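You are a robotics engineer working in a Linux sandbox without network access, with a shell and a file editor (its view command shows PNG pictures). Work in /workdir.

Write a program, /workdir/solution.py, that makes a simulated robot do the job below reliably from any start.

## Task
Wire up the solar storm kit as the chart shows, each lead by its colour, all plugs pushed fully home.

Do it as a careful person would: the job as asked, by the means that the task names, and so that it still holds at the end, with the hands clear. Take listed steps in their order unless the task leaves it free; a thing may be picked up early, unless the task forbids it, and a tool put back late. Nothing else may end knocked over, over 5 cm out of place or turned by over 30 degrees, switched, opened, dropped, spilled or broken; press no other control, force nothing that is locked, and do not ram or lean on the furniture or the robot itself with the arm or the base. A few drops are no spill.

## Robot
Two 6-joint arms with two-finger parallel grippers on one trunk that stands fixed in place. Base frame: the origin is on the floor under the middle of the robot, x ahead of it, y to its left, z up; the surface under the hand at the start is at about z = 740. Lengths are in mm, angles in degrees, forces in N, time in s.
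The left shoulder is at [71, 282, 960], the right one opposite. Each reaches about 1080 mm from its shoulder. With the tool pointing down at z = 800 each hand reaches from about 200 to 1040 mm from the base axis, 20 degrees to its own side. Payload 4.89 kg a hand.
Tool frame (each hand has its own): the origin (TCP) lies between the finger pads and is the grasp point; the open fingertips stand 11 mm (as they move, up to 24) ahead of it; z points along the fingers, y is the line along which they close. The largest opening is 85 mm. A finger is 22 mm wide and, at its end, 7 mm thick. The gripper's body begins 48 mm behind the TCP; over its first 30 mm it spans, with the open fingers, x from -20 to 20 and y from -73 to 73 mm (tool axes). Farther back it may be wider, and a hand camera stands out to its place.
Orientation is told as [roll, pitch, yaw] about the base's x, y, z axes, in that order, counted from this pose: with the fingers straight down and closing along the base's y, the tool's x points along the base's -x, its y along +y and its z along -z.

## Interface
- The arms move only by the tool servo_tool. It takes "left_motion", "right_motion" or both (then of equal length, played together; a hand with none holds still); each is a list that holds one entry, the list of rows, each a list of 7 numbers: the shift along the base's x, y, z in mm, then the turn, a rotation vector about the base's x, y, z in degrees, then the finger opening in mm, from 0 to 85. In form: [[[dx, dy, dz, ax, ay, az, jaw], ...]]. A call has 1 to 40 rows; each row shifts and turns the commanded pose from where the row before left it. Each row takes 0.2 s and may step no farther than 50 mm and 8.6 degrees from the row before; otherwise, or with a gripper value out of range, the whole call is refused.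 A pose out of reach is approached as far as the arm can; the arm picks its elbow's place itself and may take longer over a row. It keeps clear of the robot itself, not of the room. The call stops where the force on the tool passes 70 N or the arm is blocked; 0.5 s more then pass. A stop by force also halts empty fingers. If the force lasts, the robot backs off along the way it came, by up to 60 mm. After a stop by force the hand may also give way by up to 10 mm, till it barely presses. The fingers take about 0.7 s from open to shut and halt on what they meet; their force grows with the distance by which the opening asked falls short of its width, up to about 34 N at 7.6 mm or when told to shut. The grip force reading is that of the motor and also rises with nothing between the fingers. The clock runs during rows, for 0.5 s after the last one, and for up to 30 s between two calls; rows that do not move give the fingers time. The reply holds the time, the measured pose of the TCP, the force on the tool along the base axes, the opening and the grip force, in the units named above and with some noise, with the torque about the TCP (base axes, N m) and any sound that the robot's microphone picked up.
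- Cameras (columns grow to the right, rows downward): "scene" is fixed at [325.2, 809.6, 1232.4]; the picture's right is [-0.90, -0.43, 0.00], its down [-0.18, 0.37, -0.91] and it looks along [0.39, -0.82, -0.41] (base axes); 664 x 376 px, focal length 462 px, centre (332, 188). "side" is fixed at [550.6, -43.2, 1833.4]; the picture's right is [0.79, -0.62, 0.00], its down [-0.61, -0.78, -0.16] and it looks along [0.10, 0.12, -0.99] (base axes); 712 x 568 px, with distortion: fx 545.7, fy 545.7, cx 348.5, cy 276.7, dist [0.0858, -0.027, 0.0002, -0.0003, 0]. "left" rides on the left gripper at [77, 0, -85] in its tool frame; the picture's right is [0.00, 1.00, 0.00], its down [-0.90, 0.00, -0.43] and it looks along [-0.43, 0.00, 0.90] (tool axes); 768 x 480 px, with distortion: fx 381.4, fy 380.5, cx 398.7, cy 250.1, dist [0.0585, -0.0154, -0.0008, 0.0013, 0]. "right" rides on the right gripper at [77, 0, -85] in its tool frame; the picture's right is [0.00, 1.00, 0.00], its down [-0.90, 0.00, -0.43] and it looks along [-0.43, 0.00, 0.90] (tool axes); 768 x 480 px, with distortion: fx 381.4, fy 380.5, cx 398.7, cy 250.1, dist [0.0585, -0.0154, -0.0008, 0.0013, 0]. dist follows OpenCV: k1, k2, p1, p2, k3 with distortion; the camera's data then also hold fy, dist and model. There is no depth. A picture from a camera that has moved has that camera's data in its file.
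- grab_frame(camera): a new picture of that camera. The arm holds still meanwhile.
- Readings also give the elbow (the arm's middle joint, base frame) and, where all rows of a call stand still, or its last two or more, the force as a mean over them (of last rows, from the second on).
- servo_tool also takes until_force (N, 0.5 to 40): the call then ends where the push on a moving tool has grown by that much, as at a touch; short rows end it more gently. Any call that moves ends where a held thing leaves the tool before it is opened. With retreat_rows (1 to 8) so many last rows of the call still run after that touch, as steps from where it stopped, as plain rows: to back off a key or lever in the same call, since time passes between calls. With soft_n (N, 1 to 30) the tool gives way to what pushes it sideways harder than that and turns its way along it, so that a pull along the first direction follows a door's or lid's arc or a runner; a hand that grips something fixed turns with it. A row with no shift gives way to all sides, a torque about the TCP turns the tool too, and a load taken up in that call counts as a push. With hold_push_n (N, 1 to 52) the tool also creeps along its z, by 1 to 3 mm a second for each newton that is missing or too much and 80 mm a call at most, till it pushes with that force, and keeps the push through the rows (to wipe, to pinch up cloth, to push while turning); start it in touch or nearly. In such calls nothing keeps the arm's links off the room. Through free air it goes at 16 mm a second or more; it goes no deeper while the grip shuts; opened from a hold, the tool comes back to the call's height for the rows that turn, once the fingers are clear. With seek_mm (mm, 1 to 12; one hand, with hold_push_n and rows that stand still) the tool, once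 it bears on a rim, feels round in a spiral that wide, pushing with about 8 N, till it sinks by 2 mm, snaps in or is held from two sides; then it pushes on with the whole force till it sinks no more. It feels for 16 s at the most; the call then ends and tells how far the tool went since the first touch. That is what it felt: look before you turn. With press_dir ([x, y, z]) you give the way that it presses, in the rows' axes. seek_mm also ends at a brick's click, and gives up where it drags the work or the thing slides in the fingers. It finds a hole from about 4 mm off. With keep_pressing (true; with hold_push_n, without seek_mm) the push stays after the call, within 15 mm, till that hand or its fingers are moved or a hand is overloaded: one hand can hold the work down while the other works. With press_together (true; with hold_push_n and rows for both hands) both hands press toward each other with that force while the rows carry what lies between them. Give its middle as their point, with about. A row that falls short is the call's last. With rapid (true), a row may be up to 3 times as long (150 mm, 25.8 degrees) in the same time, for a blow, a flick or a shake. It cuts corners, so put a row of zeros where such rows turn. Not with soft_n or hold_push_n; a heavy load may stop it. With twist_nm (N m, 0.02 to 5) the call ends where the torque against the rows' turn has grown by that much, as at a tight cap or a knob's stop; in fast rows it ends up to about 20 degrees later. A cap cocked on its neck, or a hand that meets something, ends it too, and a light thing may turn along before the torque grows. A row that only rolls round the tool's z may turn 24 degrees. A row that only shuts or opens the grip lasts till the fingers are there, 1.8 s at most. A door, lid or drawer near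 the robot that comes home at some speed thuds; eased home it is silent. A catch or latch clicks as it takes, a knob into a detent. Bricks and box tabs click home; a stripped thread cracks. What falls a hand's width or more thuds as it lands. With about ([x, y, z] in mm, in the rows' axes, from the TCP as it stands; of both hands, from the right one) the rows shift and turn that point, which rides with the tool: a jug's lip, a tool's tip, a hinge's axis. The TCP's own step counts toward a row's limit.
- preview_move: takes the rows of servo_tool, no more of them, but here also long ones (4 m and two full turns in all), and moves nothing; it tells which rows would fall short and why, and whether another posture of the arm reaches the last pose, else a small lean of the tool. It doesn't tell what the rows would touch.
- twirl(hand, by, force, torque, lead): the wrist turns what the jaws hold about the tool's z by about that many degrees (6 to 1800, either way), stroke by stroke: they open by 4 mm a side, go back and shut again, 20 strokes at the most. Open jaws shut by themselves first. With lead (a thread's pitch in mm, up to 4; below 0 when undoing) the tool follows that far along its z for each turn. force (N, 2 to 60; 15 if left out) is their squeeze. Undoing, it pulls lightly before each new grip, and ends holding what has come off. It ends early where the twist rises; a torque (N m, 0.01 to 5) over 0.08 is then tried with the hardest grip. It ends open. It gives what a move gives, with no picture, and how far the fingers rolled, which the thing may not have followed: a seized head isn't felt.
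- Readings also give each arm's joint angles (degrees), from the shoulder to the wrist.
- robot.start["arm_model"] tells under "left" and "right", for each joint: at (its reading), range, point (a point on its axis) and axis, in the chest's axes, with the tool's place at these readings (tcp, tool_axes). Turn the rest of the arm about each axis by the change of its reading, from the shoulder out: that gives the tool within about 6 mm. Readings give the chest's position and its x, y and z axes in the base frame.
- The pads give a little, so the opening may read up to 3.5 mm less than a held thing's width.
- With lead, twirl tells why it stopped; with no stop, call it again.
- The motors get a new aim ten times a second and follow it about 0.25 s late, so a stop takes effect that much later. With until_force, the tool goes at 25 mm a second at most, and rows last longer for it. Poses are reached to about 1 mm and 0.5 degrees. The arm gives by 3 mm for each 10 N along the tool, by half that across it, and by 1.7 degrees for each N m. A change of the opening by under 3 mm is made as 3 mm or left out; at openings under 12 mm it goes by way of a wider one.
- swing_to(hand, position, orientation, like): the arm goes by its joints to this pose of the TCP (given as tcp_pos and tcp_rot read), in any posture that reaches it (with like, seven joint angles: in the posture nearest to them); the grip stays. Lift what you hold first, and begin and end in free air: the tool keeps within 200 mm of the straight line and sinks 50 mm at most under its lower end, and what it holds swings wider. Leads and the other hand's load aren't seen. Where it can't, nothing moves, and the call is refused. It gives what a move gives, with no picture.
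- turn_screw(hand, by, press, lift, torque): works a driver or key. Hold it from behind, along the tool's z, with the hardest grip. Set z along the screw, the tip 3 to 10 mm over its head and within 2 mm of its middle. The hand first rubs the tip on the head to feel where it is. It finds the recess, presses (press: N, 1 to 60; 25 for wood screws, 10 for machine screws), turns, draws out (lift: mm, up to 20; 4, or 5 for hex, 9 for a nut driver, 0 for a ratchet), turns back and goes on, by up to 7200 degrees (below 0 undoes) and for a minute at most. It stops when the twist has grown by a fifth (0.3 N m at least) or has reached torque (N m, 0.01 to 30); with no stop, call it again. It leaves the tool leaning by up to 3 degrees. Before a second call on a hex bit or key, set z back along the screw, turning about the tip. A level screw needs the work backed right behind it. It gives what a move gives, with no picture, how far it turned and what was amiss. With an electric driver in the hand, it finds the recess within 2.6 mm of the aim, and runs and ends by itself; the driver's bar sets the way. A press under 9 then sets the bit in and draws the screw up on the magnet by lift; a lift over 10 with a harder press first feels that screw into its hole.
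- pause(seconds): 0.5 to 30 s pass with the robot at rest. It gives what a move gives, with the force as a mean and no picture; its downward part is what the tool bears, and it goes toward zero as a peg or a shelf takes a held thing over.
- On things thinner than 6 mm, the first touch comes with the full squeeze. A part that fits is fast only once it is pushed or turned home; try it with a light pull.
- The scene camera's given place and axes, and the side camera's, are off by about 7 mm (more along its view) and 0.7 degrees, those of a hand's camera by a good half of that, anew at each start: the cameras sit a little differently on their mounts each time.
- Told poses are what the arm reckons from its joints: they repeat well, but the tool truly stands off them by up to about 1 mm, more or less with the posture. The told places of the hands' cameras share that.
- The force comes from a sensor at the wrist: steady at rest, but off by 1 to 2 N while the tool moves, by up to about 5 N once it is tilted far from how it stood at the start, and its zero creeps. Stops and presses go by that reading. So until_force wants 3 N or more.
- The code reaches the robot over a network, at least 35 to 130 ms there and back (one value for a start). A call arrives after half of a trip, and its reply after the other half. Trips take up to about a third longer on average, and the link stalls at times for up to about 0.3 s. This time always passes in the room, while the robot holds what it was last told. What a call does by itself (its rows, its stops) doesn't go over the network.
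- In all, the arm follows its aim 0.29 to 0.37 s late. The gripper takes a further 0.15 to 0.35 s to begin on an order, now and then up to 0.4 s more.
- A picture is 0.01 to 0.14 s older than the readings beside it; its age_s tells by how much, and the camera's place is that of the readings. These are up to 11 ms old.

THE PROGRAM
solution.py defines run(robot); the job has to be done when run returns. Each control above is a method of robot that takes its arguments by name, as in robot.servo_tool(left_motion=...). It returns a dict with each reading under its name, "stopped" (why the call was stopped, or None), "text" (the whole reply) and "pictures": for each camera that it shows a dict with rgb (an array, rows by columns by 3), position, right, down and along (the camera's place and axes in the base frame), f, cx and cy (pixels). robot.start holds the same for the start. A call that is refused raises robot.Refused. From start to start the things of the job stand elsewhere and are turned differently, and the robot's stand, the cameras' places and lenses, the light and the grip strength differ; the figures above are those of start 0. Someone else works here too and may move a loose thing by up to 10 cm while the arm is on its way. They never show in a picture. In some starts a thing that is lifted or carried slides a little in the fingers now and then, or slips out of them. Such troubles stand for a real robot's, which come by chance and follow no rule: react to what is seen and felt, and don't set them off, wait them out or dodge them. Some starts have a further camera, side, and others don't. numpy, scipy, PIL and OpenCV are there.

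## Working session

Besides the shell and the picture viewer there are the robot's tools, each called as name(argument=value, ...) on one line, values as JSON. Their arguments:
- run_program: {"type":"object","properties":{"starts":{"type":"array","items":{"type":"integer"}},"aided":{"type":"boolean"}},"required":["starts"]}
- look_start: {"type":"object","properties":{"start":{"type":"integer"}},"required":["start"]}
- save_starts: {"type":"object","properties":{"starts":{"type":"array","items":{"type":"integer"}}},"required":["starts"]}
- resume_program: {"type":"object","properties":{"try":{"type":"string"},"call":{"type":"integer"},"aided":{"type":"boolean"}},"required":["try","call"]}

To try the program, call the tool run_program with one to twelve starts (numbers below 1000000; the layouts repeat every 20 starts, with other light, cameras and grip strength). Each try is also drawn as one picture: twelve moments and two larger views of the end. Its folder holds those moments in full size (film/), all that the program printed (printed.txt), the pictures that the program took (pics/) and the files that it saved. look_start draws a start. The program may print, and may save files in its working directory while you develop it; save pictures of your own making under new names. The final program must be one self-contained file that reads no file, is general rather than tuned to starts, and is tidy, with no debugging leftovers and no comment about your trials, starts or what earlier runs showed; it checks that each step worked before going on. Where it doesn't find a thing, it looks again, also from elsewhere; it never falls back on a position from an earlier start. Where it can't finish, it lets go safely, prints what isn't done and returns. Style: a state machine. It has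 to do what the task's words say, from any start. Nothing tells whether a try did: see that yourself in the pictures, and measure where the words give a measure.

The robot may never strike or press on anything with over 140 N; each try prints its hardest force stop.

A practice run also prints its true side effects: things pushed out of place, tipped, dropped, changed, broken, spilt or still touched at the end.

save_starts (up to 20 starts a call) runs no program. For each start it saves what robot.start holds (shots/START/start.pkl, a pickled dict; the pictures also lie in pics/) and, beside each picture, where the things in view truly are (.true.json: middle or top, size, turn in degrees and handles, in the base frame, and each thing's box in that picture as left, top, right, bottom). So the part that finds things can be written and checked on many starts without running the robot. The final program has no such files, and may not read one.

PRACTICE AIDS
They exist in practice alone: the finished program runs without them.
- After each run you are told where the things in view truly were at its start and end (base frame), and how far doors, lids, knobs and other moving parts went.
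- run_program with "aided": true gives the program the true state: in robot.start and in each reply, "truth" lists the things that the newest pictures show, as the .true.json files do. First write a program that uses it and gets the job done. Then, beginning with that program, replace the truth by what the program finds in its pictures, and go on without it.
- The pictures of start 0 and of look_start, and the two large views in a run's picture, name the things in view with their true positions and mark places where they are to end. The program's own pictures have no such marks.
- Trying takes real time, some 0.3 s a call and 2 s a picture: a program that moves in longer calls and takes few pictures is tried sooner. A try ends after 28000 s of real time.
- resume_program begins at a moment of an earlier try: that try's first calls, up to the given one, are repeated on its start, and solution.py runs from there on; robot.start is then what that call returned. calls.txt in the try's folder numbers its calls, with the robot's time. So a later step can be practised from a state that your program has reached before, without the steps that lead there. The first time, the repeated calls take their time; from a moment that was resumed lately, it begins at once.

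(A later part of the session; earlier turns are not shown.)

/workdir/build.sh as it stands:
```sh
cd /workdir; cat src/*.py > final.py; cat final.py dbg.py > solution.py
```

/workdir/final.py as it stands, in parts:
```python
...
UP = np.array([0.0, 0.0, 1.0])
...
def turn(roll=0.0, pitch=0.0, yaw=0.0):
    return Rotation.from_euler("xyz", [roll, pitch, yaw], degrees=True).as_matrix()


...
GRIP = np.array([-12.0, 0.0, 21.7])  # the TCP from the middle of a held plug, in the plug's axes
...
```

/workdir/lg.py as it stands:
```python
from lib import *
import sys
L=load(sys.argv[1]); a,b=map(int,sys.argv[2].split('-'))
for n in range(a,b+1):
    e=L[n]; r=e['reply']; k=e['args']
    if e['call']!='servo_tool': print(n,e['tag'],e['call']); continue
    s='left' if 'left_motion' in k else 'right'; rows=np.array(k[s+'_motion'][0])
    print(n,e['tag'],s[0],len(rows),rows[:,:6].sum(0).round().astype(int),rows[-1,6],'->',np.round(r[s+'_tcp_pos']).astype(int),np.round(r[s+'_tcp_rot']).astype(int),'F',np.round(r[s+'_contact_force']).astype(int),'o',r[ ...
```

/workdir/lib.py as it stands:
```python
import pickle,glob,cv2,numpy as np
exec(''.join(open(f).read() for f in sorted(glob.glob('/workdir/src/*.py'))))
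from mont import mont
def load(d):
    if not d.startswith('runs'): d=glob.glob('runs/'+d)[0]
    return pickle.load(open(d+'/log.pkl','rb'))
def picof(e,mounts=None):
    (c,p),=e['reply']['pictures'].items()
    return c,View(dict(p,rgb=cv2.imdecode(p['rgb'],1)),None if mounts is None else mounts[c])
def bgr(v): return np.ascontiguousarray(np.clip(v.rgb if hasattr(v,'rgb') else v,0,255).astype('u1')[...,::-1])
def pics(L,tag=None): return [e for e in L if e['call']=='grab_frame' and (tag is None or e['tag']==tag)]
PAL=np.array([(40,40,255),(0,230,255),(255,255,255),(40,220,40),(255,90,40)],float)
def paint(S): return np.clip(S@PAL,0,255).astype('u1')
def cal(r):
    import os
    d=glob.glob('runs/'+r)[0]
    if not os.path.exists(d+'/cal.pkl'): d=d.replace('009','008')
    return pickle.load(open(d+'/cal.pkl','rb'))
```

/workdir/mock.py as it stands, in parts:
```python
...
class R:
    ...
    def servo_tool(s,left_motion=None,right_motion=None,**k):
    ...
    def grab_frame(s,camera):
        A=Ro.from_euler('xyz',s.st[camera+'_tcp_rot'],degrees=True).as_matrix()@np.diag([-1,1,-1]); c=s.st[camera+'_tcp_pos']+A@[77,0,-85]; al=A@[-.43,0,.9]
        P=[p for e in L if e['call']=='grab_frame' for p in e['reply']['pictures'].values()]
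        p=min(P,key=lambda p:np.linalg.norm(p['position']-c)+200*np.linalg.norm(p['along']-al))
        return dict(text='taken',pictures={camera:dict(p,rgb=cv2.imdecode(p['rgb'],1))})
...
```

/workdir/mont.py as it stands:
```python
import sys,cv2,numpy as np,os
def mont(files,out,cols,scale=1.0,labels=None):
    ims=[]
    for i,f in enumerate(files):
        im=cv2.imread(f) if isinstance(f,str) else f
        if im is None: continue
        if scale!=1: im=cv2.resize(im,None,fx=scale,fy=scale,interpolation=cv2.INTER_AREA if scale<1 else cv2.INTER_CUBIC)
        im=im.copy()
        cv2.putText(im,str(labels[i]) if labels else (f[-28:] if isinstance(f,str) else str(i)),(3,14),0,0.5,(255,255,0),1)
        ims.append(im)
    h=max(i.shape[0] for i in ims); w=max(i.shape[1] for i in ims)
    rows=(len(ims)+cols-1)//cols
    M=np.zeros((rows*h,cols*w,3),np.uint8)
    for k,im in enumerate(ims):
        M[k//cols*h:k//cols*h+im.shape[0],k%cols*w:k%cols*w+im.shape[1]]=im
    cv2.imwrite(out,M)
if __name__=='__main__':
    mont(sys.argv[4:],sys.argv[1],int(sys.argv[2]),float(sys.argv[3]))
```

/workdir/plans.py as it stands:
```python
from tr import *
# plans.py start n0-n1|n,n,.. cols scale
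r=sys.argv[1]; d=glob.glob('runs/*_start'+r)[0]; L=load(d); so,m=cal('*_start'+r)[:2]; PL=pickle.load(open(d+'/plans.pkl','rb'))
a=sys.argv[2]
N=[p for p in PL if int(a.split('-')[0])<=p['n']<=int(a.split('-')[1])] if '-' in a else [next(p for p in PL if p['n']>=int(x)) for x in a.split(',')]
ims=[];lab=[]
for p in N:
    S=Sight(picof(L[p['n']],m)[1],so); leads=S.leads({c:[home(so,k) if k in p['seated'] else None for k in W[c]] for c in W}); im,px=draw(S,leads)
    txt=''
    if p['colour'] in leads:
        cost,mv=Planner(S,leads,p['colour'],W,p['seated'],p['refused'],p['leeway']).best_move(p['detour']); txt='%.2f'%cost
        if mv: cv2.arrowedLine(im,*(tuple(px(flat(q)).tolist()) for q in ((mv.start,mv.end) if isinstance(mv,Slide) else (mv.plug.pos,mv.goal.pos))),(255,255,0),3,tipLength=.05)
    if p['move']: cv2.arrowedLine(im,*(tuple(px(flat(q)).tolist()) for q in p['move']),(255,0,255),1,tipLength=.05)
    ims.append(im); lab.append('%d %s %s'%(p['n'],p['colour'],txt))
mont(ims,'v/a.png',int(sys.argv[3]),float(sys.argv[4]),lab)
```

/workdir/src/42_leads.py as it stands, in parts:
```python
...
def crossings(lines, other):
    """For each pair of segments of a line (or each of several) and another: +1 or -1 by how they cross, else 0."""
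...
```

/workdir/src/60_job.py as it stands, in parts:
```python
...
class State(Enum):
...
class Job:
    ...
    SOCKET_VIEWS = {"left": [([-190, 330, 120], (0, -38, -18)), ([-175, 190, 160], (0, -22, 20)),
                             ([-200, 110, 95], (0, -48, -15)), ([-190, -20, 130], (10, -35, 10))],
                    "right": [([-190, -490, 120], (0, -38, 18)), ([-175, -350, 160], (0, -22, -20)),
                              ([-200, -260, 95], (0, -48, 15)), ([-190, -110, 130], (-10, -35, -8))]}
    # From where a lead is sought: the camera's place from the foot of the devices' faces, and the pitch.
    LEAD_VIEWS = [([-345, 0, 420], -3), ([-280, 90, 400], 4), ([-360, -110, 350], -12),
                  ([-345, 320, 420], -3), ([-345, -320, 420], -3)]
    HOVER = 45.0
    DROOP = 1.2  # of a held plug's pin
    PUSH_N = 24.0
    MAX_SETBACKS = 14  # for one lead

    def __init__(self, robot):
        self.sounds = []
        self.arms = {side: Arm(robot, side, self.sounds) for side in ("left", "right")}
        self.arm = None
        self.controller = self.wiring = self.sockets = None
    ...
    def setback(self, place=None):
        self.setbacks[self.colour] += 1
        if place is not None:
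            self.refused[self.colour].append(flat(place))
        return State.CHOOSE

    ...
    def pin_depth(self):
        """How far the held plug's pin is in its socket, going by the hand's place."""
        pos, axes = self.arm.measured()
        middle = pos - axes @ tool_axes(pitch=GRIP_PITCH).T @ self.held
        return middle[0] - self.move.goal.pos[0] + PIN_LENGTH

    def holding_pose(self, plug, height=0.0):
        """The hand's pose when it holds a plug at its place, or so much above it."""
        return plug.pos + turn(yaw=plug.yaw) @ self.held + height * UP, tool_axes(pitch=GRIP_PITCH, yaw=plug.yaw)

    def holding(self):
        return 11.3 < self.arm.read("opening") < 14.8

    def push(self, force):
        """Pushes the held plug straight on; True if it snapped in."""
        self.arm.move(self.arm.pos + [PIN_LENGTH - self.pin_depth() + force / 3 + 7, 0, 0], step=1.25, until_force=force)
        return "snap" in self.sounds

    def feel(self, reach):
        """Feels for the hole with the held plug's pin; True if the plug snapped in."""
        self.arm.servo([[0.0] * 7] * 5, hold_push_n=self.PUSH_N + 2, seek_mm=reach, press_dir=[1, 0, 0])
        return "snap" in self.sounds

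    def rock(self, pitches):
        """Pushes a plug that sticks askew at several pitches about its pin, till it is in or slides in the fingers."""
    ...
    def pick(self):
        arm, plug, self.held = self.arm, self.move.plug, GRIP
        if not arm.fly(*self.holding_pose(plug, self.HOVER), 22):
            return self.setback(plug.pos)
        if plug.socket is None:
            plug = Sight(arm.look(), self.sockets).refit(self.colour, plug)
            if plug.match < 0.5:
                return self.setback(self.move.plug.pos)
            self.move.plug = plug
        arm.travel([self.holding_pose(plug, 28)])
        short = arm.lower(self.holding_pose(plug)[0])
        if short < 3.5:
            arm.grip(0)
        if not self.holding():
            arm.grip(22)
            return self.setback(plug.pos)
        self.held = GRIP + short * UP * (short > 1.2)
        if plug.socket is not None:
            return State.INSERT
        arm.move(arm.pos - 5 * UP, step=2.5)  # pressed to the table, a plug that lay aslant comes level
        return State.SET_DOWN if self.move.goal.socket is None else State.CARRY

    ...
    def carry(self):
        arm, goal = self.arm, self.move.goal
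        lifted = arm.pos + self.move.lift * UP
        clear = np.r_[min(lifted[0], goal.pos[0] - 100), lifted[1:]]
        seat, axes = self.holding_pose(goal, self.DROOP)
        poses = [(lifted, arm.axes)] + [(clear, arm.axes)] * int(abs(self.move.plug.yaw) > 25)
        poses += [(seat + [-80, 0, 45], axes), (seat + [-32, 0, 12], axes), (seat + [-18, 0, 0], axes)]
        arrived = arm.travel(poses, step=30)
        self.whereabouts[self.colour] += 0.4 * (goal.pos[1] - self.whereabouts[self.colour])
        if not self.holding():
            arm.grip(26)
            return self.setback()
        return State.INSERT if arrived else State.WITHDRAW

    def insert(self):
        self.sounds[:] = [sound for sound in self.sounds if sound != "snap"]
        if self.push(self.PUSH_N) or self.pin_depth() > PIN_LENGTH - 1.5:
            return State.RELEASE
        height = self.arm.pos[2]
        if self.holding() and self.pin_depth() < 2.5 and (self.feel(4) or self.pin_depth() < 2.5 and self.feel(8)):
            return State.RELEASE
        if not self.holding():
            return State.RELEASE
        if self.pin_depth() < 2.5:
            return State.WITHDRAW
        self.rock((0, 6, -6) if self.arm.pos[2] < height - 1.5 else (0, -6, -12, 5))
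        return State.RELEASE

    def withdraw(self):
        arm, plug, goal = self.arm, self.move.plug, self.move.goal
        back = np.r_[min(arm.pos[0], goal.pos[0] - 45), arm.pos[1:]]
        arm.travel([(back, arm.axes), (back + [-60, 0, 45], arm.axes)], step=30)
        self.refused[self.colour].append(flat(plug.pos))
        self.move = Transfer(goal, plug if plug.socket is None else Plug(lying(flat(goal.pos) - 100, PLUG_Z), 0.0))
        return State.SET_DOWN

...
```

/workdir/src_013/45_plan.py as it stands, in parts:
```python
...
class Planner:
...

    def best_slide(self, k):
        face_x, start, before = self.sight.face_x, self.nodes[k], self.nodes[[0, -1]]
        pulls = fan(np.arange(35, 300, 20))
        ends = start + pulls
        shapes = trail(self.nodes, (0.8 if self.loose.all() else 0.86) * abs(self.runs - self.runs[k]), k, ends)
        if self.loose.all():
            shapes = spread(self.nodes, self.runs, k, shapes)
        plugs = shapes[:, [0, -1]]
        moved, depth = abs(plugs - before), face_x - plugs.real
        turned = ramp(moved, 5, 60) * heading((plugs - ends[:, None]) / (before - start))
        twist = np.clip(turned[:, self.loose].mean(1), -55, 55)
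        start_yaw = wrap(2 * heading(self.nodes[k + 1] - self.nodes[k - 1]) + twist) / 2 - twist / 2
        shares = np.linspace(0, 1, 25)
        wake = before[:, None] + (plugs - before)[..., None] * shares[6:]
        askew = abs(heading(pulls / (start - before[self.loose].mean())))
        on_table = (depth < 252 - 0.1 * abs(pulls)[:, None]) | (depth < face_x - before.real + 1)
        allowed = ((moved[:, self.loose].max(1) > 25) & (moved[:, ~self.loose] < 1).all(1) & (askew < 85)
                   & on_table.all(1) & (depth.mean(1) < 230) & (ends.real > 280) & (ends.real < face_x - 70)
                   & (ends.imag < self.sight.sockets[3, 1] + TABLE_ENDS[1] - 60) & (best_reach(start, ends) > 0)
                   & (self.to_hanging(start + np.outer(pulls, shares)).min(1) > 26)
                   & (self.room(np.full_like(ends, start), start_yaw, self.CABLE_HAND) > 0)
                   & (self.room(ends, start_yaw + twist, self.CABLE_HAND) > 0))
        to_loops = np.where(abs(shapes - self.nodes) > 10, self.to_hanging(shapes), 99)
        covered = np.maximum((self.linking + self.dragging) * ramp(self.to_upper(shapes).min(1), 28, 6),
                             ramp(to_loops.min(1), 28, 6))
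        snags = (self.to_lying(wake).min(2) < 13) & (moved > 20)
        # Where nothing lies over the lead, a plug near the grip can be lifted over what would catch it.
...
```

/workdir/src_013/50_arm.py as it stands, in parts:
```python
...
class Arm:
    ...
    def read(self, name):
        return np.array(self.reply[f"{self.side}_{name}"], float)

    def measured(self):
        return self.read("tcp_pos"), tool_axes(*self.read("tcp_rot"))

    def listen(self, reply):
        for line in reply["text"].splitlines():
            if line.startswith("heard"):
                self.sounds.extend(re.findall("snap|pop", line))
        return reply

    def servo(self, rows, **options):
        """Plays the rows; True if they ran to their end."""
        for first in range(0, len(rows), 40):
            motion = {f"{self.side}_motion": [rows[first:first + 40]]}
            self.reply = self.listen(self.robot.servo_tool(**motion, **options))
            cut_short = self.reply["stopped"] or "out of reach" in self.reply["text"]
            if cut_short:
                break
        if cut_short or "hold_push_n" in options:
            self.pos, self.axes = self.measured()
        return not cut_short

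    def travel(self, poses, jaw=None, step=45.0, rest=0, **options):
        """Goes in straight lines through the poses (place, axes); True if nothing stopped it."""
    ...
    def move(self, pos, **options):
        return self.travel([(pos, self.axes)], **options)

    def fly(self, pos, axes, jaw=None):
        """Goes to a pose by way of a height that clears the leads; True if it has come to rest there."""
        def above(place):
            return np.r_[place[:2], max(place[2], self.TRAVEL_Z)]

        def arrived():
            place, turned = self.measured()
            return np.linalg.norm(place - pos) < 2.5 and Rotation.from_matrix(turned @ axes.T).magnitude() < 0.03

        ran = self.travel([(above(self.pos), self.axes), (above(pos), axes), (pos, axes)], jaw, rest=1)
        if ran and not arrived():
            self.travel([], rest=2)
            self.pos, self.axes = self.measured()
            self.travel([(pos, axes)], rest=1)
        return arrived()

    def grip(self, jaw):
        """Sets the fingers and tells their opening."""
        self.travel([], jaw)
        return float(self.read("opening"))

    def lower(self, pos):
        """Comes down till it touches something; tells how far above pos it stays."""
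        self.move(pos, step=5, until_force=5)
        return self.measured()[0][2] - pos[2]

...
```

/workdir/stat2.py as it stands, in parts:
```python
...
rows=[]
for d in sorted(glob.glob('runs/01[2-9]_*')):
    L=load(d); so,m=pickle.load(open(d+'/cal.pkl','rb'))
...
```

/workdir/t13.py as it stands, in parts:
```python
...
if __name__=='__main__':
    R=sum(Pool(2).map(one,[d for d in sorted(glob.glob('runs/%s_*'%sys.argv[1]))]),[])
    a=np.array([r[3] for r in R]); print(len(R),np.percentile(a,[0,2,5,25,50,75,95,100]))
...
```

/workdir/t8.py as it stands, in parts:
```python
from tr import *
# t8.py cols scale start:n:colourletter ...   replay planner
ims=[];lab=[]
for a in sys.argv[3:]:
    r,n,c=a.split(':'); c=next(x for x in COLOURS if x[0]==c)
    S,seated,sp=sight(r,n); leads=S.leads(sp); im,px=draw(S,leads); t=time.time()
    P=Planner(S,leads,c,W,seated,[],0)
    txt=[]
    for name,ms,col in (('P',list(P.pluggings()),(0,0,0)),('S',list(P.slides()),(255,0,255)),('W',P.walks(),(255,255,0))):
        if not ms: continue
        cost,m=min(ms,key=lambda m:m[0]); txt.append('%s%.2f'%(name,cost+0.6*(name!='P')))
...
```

```bash
cd /workdir && python - <<'EOF'
def sub(p,a,b):
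    s=open(p).read(); assert s.count(a)==1,(p,a); open(p,'w').write(s.replace(a,b))
p='src/50_arm.py'
sub(p,"""    def listen(self, reply):""","""    def take_bearings(self):
        \"\"\"Goes by the measured pose from here on, so that the next move makes up for any straying.\"\"\"
        self.pos, self.axes = self.measured()

    def listen(self, reply):""")
sub(p,"""        if cut_short or "hold_push_n" in options:
            self.pos, self.axes = self.measured()
""","""        if cut_short or "hold_push_n" in options:
            self.take_bearings()
""")
sub(p,"""    def fly(self, pos, axes, jaw=None):""","""    def fly(self, pos, axes, jaw):""")
sub(p,"""        ran = self.travel([(above(self.pos), self.axes), (above(pos), axes), (pos, axes)], jaw, rest=1)
        if ran and not arrived():
            self.travel([], rest=2)
            self.pos, self.axes = self.measured()
            self.travel([(pos, axes)], rest=1)
        return arrived()
""","""        if jaw > self.jaw + 5 and self.pos[2] < self.TRAVEL_Z - 30:  # opening among the cables, a finger would hook one
            self.move(above(self.pos))
        ran = self.travel([(above(self.pos), self.axes), (above(pos), axes), (pos, axes)], jaw, rest=1)
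        if ran and not arrived():
            self.travel([], rest=2)
            self.take_bearings()
            self.travel([(pos, axes)], rest=1)
        self.take_bearings()
        return arrived()
""")
p='src/60_job.py'
sub(p,"DROOP = 1.2 ","DROOP = 1.0 ")
sub(p,"""        short = arm.lower(self.holding_pose(plug)[0])
        if short < 3.5:
            arm.grip(0)
        if not self.holding():
            arm.grip(22)
            return self.setback(plug.pos)
        self.held = GRIP + short * UP * (short > 1.2)
""","""        if arm.lower(self.holding_pose(plug)[0]) < 3.5:
            arm.grip(0)
        if not self.holding():
            arm.grip(22)
            return self.setback(plug.pos)
        self.held = (arm.measured()[0] - plug.pos) @ turn(yaw=plug.yaw) * [1, 0, 1]  # the fingers centre it
""")
sub(p,"""        poses += [(seat + [-80, 0, 45], axes), (seat + [-32, 0, 12], axes), (seat + [-18, 0, 0], axes)]
        arrived = arm.travel(poses, step=30)
""","""        poses += [(seat + [-80, 0, 45], axes), (seat + [-34, 0, 12], axes), (seat + [-22, 0, 0], axes)]
        arrived = arm.travel(poses, step=30, rest=1)
        if arrived:
            arm.take_bearings()
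            arrived = arm.travel([(seat + [-16, 0, 0], axes)])
""")
a=open(p).read(); i=a.index("        height = self.arm.pos[2]\n        if self.holding() and self.pin_depth() < 2.5"); j=a.index("    def withdraw(self):")
a=a[:i]+"""        if self.holding() and self.pin_depth() > 2.5 and self.push(self.PUSH_N + 8):
            return State.RELEASE
        height, entered = self.arm.pos[2], np.clip(self.pin_depth() + 2.5, 2.5, 5.5)
        for reach in (4, 8):
            if self.holding() and self.pin_depth() < entered and self.feel(reach):
                return State.RELEASE
        if not self.holding():
            return State.RELEASE
        if self.pin_depth() < entered:
            return State.WITHDRAW
        self.rock((0, 6, -6) if self.arm.pos[2] < height - 1.5 else (0, -6, -12, 5))
        return State.RELEASE

"""+a[j:]
open(p,'w').write(a)
EOF
grep -n "\.fly(" src/*.py | cut -c1-170; sh build.sh; python mock.py 1 500 2>&1 | tail -5; cat mock.py | head -40
```

```text
src/50_arm.py:94:        self.fly(camera - axes @ self.CAMERA, axes, 85)
src/60_job.py:59:        arm.fly(self.controller + [-260, aside, 260], tool_axes(), 85)
src/60_job.py:170:        self.use(self.side_of(sockets)).fly(self.sockets[sockets].mean(0) + [-42, 0, 72], tool_axes(pitch=GRIP_PITCH), 26)
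src/60_job.py:186:            self.arms[side].fly(place, tool_axes(pitch=pitch), 85)
src/60_job.py:196:            self.use(side).fly(self.controller + offset, tool_axes(pitch=-58), 85)
src/60_job.py:255:        if not arm.fly(pull.start + up + self.HOVER * UP, tool_axes(yaw=pull.start_yaw), 26):
src/60_job.py:273:        if not arm.fly(*self.holding_pose(plug, self.HOVER), 22):
28 39s W plan {78,-14@10 57,-115@10 u:} 0.26 57,-115>#6 | pick fit1.00/1 g13.0 | carry  | insert <snap> push10.0 | release 6:none 
43 58s W plan {78,-14@10 57,-115@10 u:} 0.26 57,-115>#6 | pick fit1.00/1 g13.0 | carry  | insert push0.0 feel0.0(0.0,1.0) feel0.0(0.0,1.0) | withdraw  | set_down  
60 85s W plan {78,-14@10 57,-115@10 u:} 1.26 57,-115>#6 | pick fit1.00/1 g13.0 | carry  | insert push5.0 <snap> push10.0 | release 6
real 191 cpu 193

import os,sys,pickle,glob,cv2,numpy as np,random
from scipy.spatial.transform import Rotation as Ro
L=pickle.load(open('runs/008_start4/log.pkl','rb'))+[e for e in pickle.load(open('runs/006_start24/log.pkl','rb')) if e['tag']=='chart']
src=open('solution.py').read(); os.makedirs('/tmp/mock',exist_ok=True); os.chdir('/tmp/mock')
if os.path.exists('notes.txt'): os.remove('notes.txt')
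random.seed(int(sys.argv[1]) if len(sys.argv)>1 else 0)
class R:
    class Refused(Exception): pass
    def __init__(s):
        s.start=dict(L[0]['reply'],pictures={}); s.st=dict(s.start); s.n=0
    def servo_tool(s,left_motion=None,right_motion=None,**k):
        side='left' if left_motion else 'right'; rows=np.array((left_motion or right_motion)[0]); assert 1<=len(rows)<=40 and rows.shape[1]==7
        assert np.linalg.norm(rows[:,:3],axis=1).max()<=50 and np.linalg.norm(rows[:,3:6],axis=1).max()<=8.6
        p=np.array(s.st[side+'_tcp_pos'])+rows[:,:3].sum(0); r=Ro.from_euler('xyz',s.st[side+'_tcp_rot'],degrees=True)
        for w in rows: r=Ro.from_rotvec(w[3:6],degrees=True)*r
        txt='';stop=None
        if k.get('until_force',0)>20:
            stop='stopped in row xx force'; u=random.random(); p[0]-=k['until_force']/3+7+(0 if u<.6 else 5 if u<.8 else 10); txt='heard: snap'*(u<.6)
        j=rows[-1,6]; op=j if j>0 else (s.st[side+'_opening'] if s.st[side+'_opening']<15 else 13. if abs(r.as_euler('xyz',degrees=True)[1])>5 else 2.)
        s.st.update({side+'_tcp_pos':p.tolist(),side+'_tcp_rot':r.as_euler('xyz',degrees=True).tolist(),side+'_opening':op,'text':txt,'stopped':stop,'clock':s.st['clock']+.2*len(rows)+.5})
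        return dict(s.st)
    def grab_frame(s,camera):
        A=Ro.from_euler('xyz',s.st[camera+'_tcp_rot'],degrees=True).as_matrix()@np.diag([-1,1,-1]); c=s.st[camera+'_tcp_pos']+A@[77,0,-85]; al=A@[-.43,0,.9]
        P=[p for e in L if e['call']=='grab_frame' for p in e['reply']['pictures'].values()]
        p=min(P,key=lambda p:np.linalg.norm(p['position']-c)+200*np.linalg.norm(p['along']-al))
        return dict(text='taken',pictures={camera:dict(p,rgb=cv2.imdecode(p['rgb'],1))})
g={'__name__':'solution'}; import types; m=types.ModuleType('solution'); sys.modules['solution']=m; exec(src,m.__dict__); m.run(R())
print(open('notes.txt').read()[:int(sys.argv[2]) if len(sys.argv)>2 else 3000]); print(open('time.txt').read())
```

```bash
cd /workdir && sed -n 104,114p runs/013_start170/calls.txt | cut -c1-160 && cat > solution.py <<'EOF'
def run(robot):
    print(robot.start["right_tcp_pos"], robot.start["right_opening"])
    z = robot.start["right_tcp_pos"][2]
    r = robot.servo_tool(right_motion=[[[0, 0, (880 - z) / 3, 0, 0, 0, 26]] * 3])
    print(r["text"][:200], r["right_contact_force"])
    robot.grab_frame(camera="right")
    r = robot.servo_tool(right_motion=[[[-25, 0, 40, 0, 0, 0, 85]] * 5])
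    print(r["text"][:200], r["right_contact_force"])
    robot.grab_frame(camera="right")
EOF
```

```text
104 175.9 s grab_frame
105 176.9 s servo_tool
106 178.6 s servo_tool
107 180.1 s servo_tool
108 182.3 s servo_tool
109 183.6 s servo_tool
110 184.8 s servo_tool
111 186.9 s servo_tool
112 186.9 s grab_frame
113 189.0 s servo_tool
114 190.1 s servo_tool
```

resume_program(try="013_start170", call=110)

```text
start 170: the program ran to its end; ended at 188 s after 4 calls; force stops 1, the hardest at 109 N; side effects: none; picture: runs/014_start170/film.png
truly, at the start (base frame, mm): red lead middle [463.0, 321.0, 743.0]; red plug middle [557.0, 403.0, 746.0], turned -74.0 degrees; red plug middle [587.0, 303.0, 746.0], turned -74.0 degrees; yellow lead middle [525.0, 101.0, 743.0]; yellow plug middle [649.0, 111.0, 746.0], turned -110.0 degrees; yellow plug middle [613.0, 13.0, 746.0], turned -110.0 degrees; white lead middle [465.0, 37.0, 744.0]; white plug middle [584.0, 78.0, 746.0], turned -96.0 degrees; white plug middle [573.0, -26.0, 746.0], turned -96.0 degrees; green lead middle [518.0, -143.0, 743.0]; green plug middle [642.0, -127.0, 746.0], turned -107.0 degrees; green plug middle [611.0, -226.0, 746.0], turned -107.0 degrees; blue lead middle [422.0, -251.0, 741.0]; blue plug middle [524.0, -178.0, 747.0], turned -78.0 degrees; blue plug middle [544.0, -280.0, 746.0], turned -80.0 degrees
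truly, at the end (base frame, mm): red lead middle [463.0, 321.0, 743.0]; red plug middle [557.0, 403.0, 746.0], turned -74.0 degrees; red plug middle [587.0, 303.0, 746.0], turned -74.0 degrees; yellow lead middle [525.0, 101.0, 743.0]; yellow plug middle [649.0, 111.0, 746.0], turned -110.0 degrees; yellow plug middle [613.0, 13.0, 746.0], turned -110.0 degrees; white lead middle [542.0, -29.0, 869.0]; white plug middle [540.0, -74.0, 767.0], turned 100.0 degrees; white plug middle [594.0, -97.0, 805.0], turned 46.0 degrees; green lead middle [518.0, -143.0, 743.0]; green plug middle [642.0, -127.0, 746.0], turned -107.0 degrees; green plug middle [611.0, -226.0, 746.0], turned -107.0 degrees; blue lead middle [603.0, -284.0, 762.0]; blue plug middle [696.0, -180.0, 785.0], turned -92.0 degrees; blue plug middle [696.0, -415.0, 785.0], turned -91.0 degrees
[540.9, -0.2, 765.7] 25.9
clock: 186.1
left_tcp_pos: [457.1, 544.0, 1000.3]
left_tcp_rot: [0.1, 0.0, 0.1]
left_contact_force: [0.8, 0.9, -0.5]
left_moment: [-0.12, 0.12, -0.01]
left_opening: 85.3
left_grip_force: 0.0
left_join [6.1, -6.1, -4.4]
clock: 187.6
left_tcp_pos: [458.0, 542.9, 1000.9]
left_tcp_rot: [0.1, 0.0, 0.1]
left_contact_force: [1.2, 0.3, -0.4]
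left_moment: [-0.08, 0.13, 0.0]
left_opening: 85.3
left_grip_force: 0.1
left_joint  [1.6, -2.8, -3.2]
```

```bash
cd /workdir && ls runs/014_start170 runs/014_start170/pics runs/013_start170/pics | head -60 | tr '\n' ' '; python lg.py runs/013_start170 105-111 | cut -c1-260; python - <<'EOF'
from lib import *
L=load('013_start170')
ims=[bgr(picof(L[k])[1]) for k in (102,104) if L[k]['call']=='grab_frame']+[cv2.imread(f) for f in sorted(glob.glob('runs/014_start170/pics/*right.png'))[-2:]]
mont(ims,'v/a.png',2,0.8,['']*len(ims))
EOF
```

```text
runs/013_start170/pics: 000_left.json 000_left.png 000_right.json 000_right.png 000_scene.json 000_scene.png 000_side.json 000_side.png 002_left.json 002_left.png 006_left.json 006_left.png 008_left.json 008_left.png 011_left.json 011_left.png 013_left.json 013_left.png 015_left.json 015_left.png 020_right.json 020_right.png 022_right.json 022_right.png 025_right.json 025_right.png 027_right.json 027_right.png 030_right.json 030_right.png 034_left.json 034_left.png 038_right.json 038_right.png 040_right.json 040_right.png 052_right.json 052_right.png 055_right.json 055_right.png 057_right.json 057_right.png 067_right.json 067_right.png 070_right.json 070_right.png 081_right.json 081_right.png 083_right.json 083_right.png 088_right.json 088_right.png 099_right.json 099_right.png 101_right.json 101_right.png 104_right.json 104_right.png 124_right.json 105 slide white r 1 [ -4   4 -20   0   0   0] 26.0 -> [ 537 -131  790] [ 0  0 40] F [1 0 0] o 26.5 
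106 slide white r 5 [  0   0 -25   0   0   0] 26.0 -> [ 537 -131  765] [ 0  0 40] F [ 1 -1 -1] o 26.5 
107 slide white r 1 [0 0 0 0 0 0] 0.0 -> [ 537 -131  765] [ 0  0 40] F [ 2 -1 -1] o 2.7 
108 slide white r 8 [  4 131  14   0   0 -26] 0.0 -> [541   0 779] [ 0  0 14] F [ 2 -2 -1] o 2.7 
109 slide white r 3 [  0   0 -13   0   0   0] 0.0 -> [541   0 766] [ 0  0 14] F [ 2 -2  0] o 2.7 
110 slide white r 1 [0 0 0 0 0 0] 26.0 -> [541   0 766] [ 0  0 14] F [ 1 -1  0] o 25.9 
111 plan white r 10 [-88 -96 313   0  -3 -14] 85.0 -> [518 -50 947] [ 5 -4 13] F [ 0 -1 -4] o 85.3 stopped in row 8 (right hand): the force on the tool passed its limit at 81 N (the readings are from after the
```

View /workdir/v/a.png

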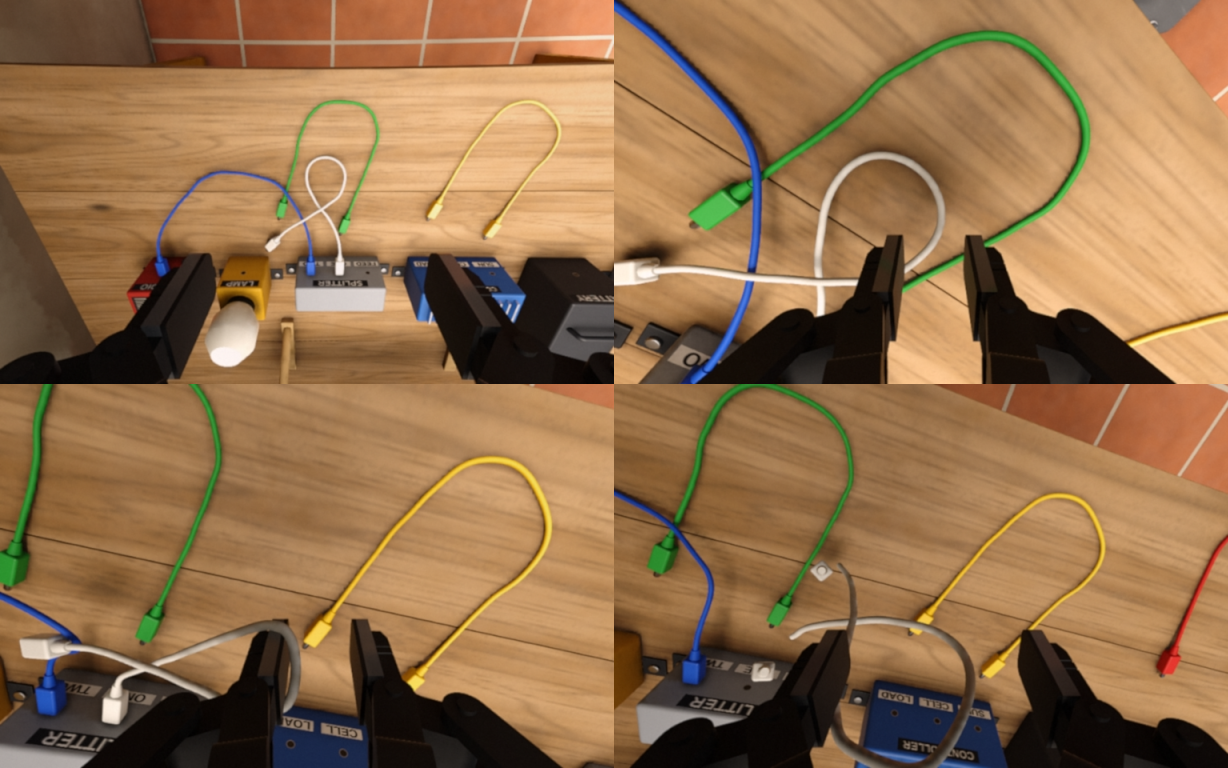

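```bash
cd /workdir && python - <<'EOF'
def sub(p,a,b):
    s=open(p).read(); assert s.count(a)==1,(p,a); open(p,'w').write(s.replace(a,b))
p='src/45_plan.py'
sub(p,"""    def best_slide(self, k):
""","""    def longest_pull(self, k):
        \"\"\"How far a node may be pulled: against a plugged end, a twisted loop would draw tight round a finger.\"\"\"
        loops = [self.runs[last] - self.runs[first] for first, last in np.argwhere(crossings(self.nodes, self.nodes))
                 if first < k <= last and last > first + 1]
        return min(loops) - 180 if loops and not self.loose.all() else np.inf

    def best_slide(self, k):
""")
sub(p,"""(moved[:, ~self.loose] < 1).all(1) & (askew < 85)
""","""(moved[:, ~self.loose] < 1).all(1)
                   & (askew < 85) & (abs(pulls) < self.longest_pull(k))
""")
EOF
sh build.sh; python t8.py 1 1.2 170:101:w
```

```text
Traceback (most recent call last):
  File "/workdir/t8.py", line 6, in <module>
    S,seated,sp=sight(r,n); leads=S.leads(sp); im,px=draw(S,leads); t=time.time()
                ~~~~~^^^^^
  File "/workdir/tr.py", line 5, in sight
    r='*_start'+r; L=load(r); so,m=cal(r)[:2]; n=next(k for k in range(int(n),len(L)) if L[k]['call']=='grab_frame'); d=glob.glob('runs/'+r)[0]
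                     ~~~~^^^
  File "/workdir/lib.py", line 6, in load
    return pickle.load(open(d+'/log.pkl','rb'))
                       ~~~~^^^^^^^^^^^^^^^^^^^
FileNotFoundError: [Errno 2] No such file or directory: 'runs/014_start170/log.pkl'
```

View /workdir/v/a.png

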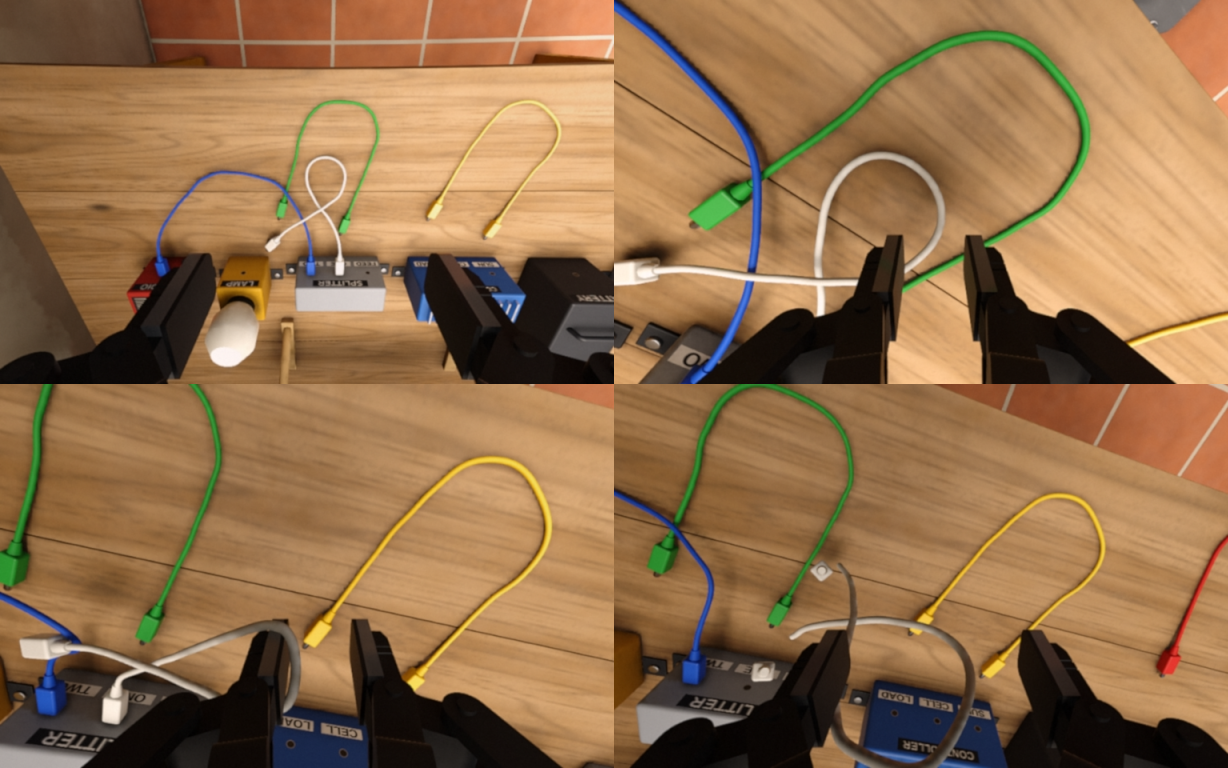

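```bash
cd /workdir && python - <<'EOF'
import re
s=open('lib.py').read()
s=s.replace("def load(d):","def rundir(r): return [d for d in sorted(glob.glob('runs/'+r)) if glob.glob(d+'/log.pkl')][-1]\ndef load(d):").replace("d=glob.glob('runs/'+d)[0]","d=rundir(d)").replace("d=glob.glob('runs/'+r)[0]","d=rundir(r)")
open('lib.py','w').write(s)
s=open('tr.py').read(); open('tr.py','w').write(s.replace("d=glob.glob('runs/'+r)[0]","d=rundir(r)"))
s=open('stat2.py').read(); open('stat2.py','w').write(s.replace("glob.glob('runs/01[2-9]_*')","glob.glob('runs/%s_*'%sys.argv[1])"))
EOF
python t8.py 1 1.2 170:101:w; cat n.sh; grep -n glob plans.py
```

```text
0.0s
for r in "$@"; do echo "== $r"; cat runs/*_start$r/notes.txt | sed 's/  */ /g; s/| carry | insert//; s/| release/rel/; s/\[5 ([a-z]* hand): it sank[^]]*\] *//g; s/ plan / /; s/fit1.00/f/; s/| pick/pk/; s/<snap>/!/g; s/\([0-9]\)s \([A-Z]\)/\1s \2/' | grep -v '^[0-9]* [0-9]*s [A-Z] *$' | awk 'NR>2' | cut -c1-${W:-190}; done
3:r=sys.argv[1]; d=glob.glob('runs/*_start'+r)[0]; L=load(d); so,m=cal('*_start'+r)[:2]; PL=pickle.load(open(d+'/plans.pkl','rb'))
```

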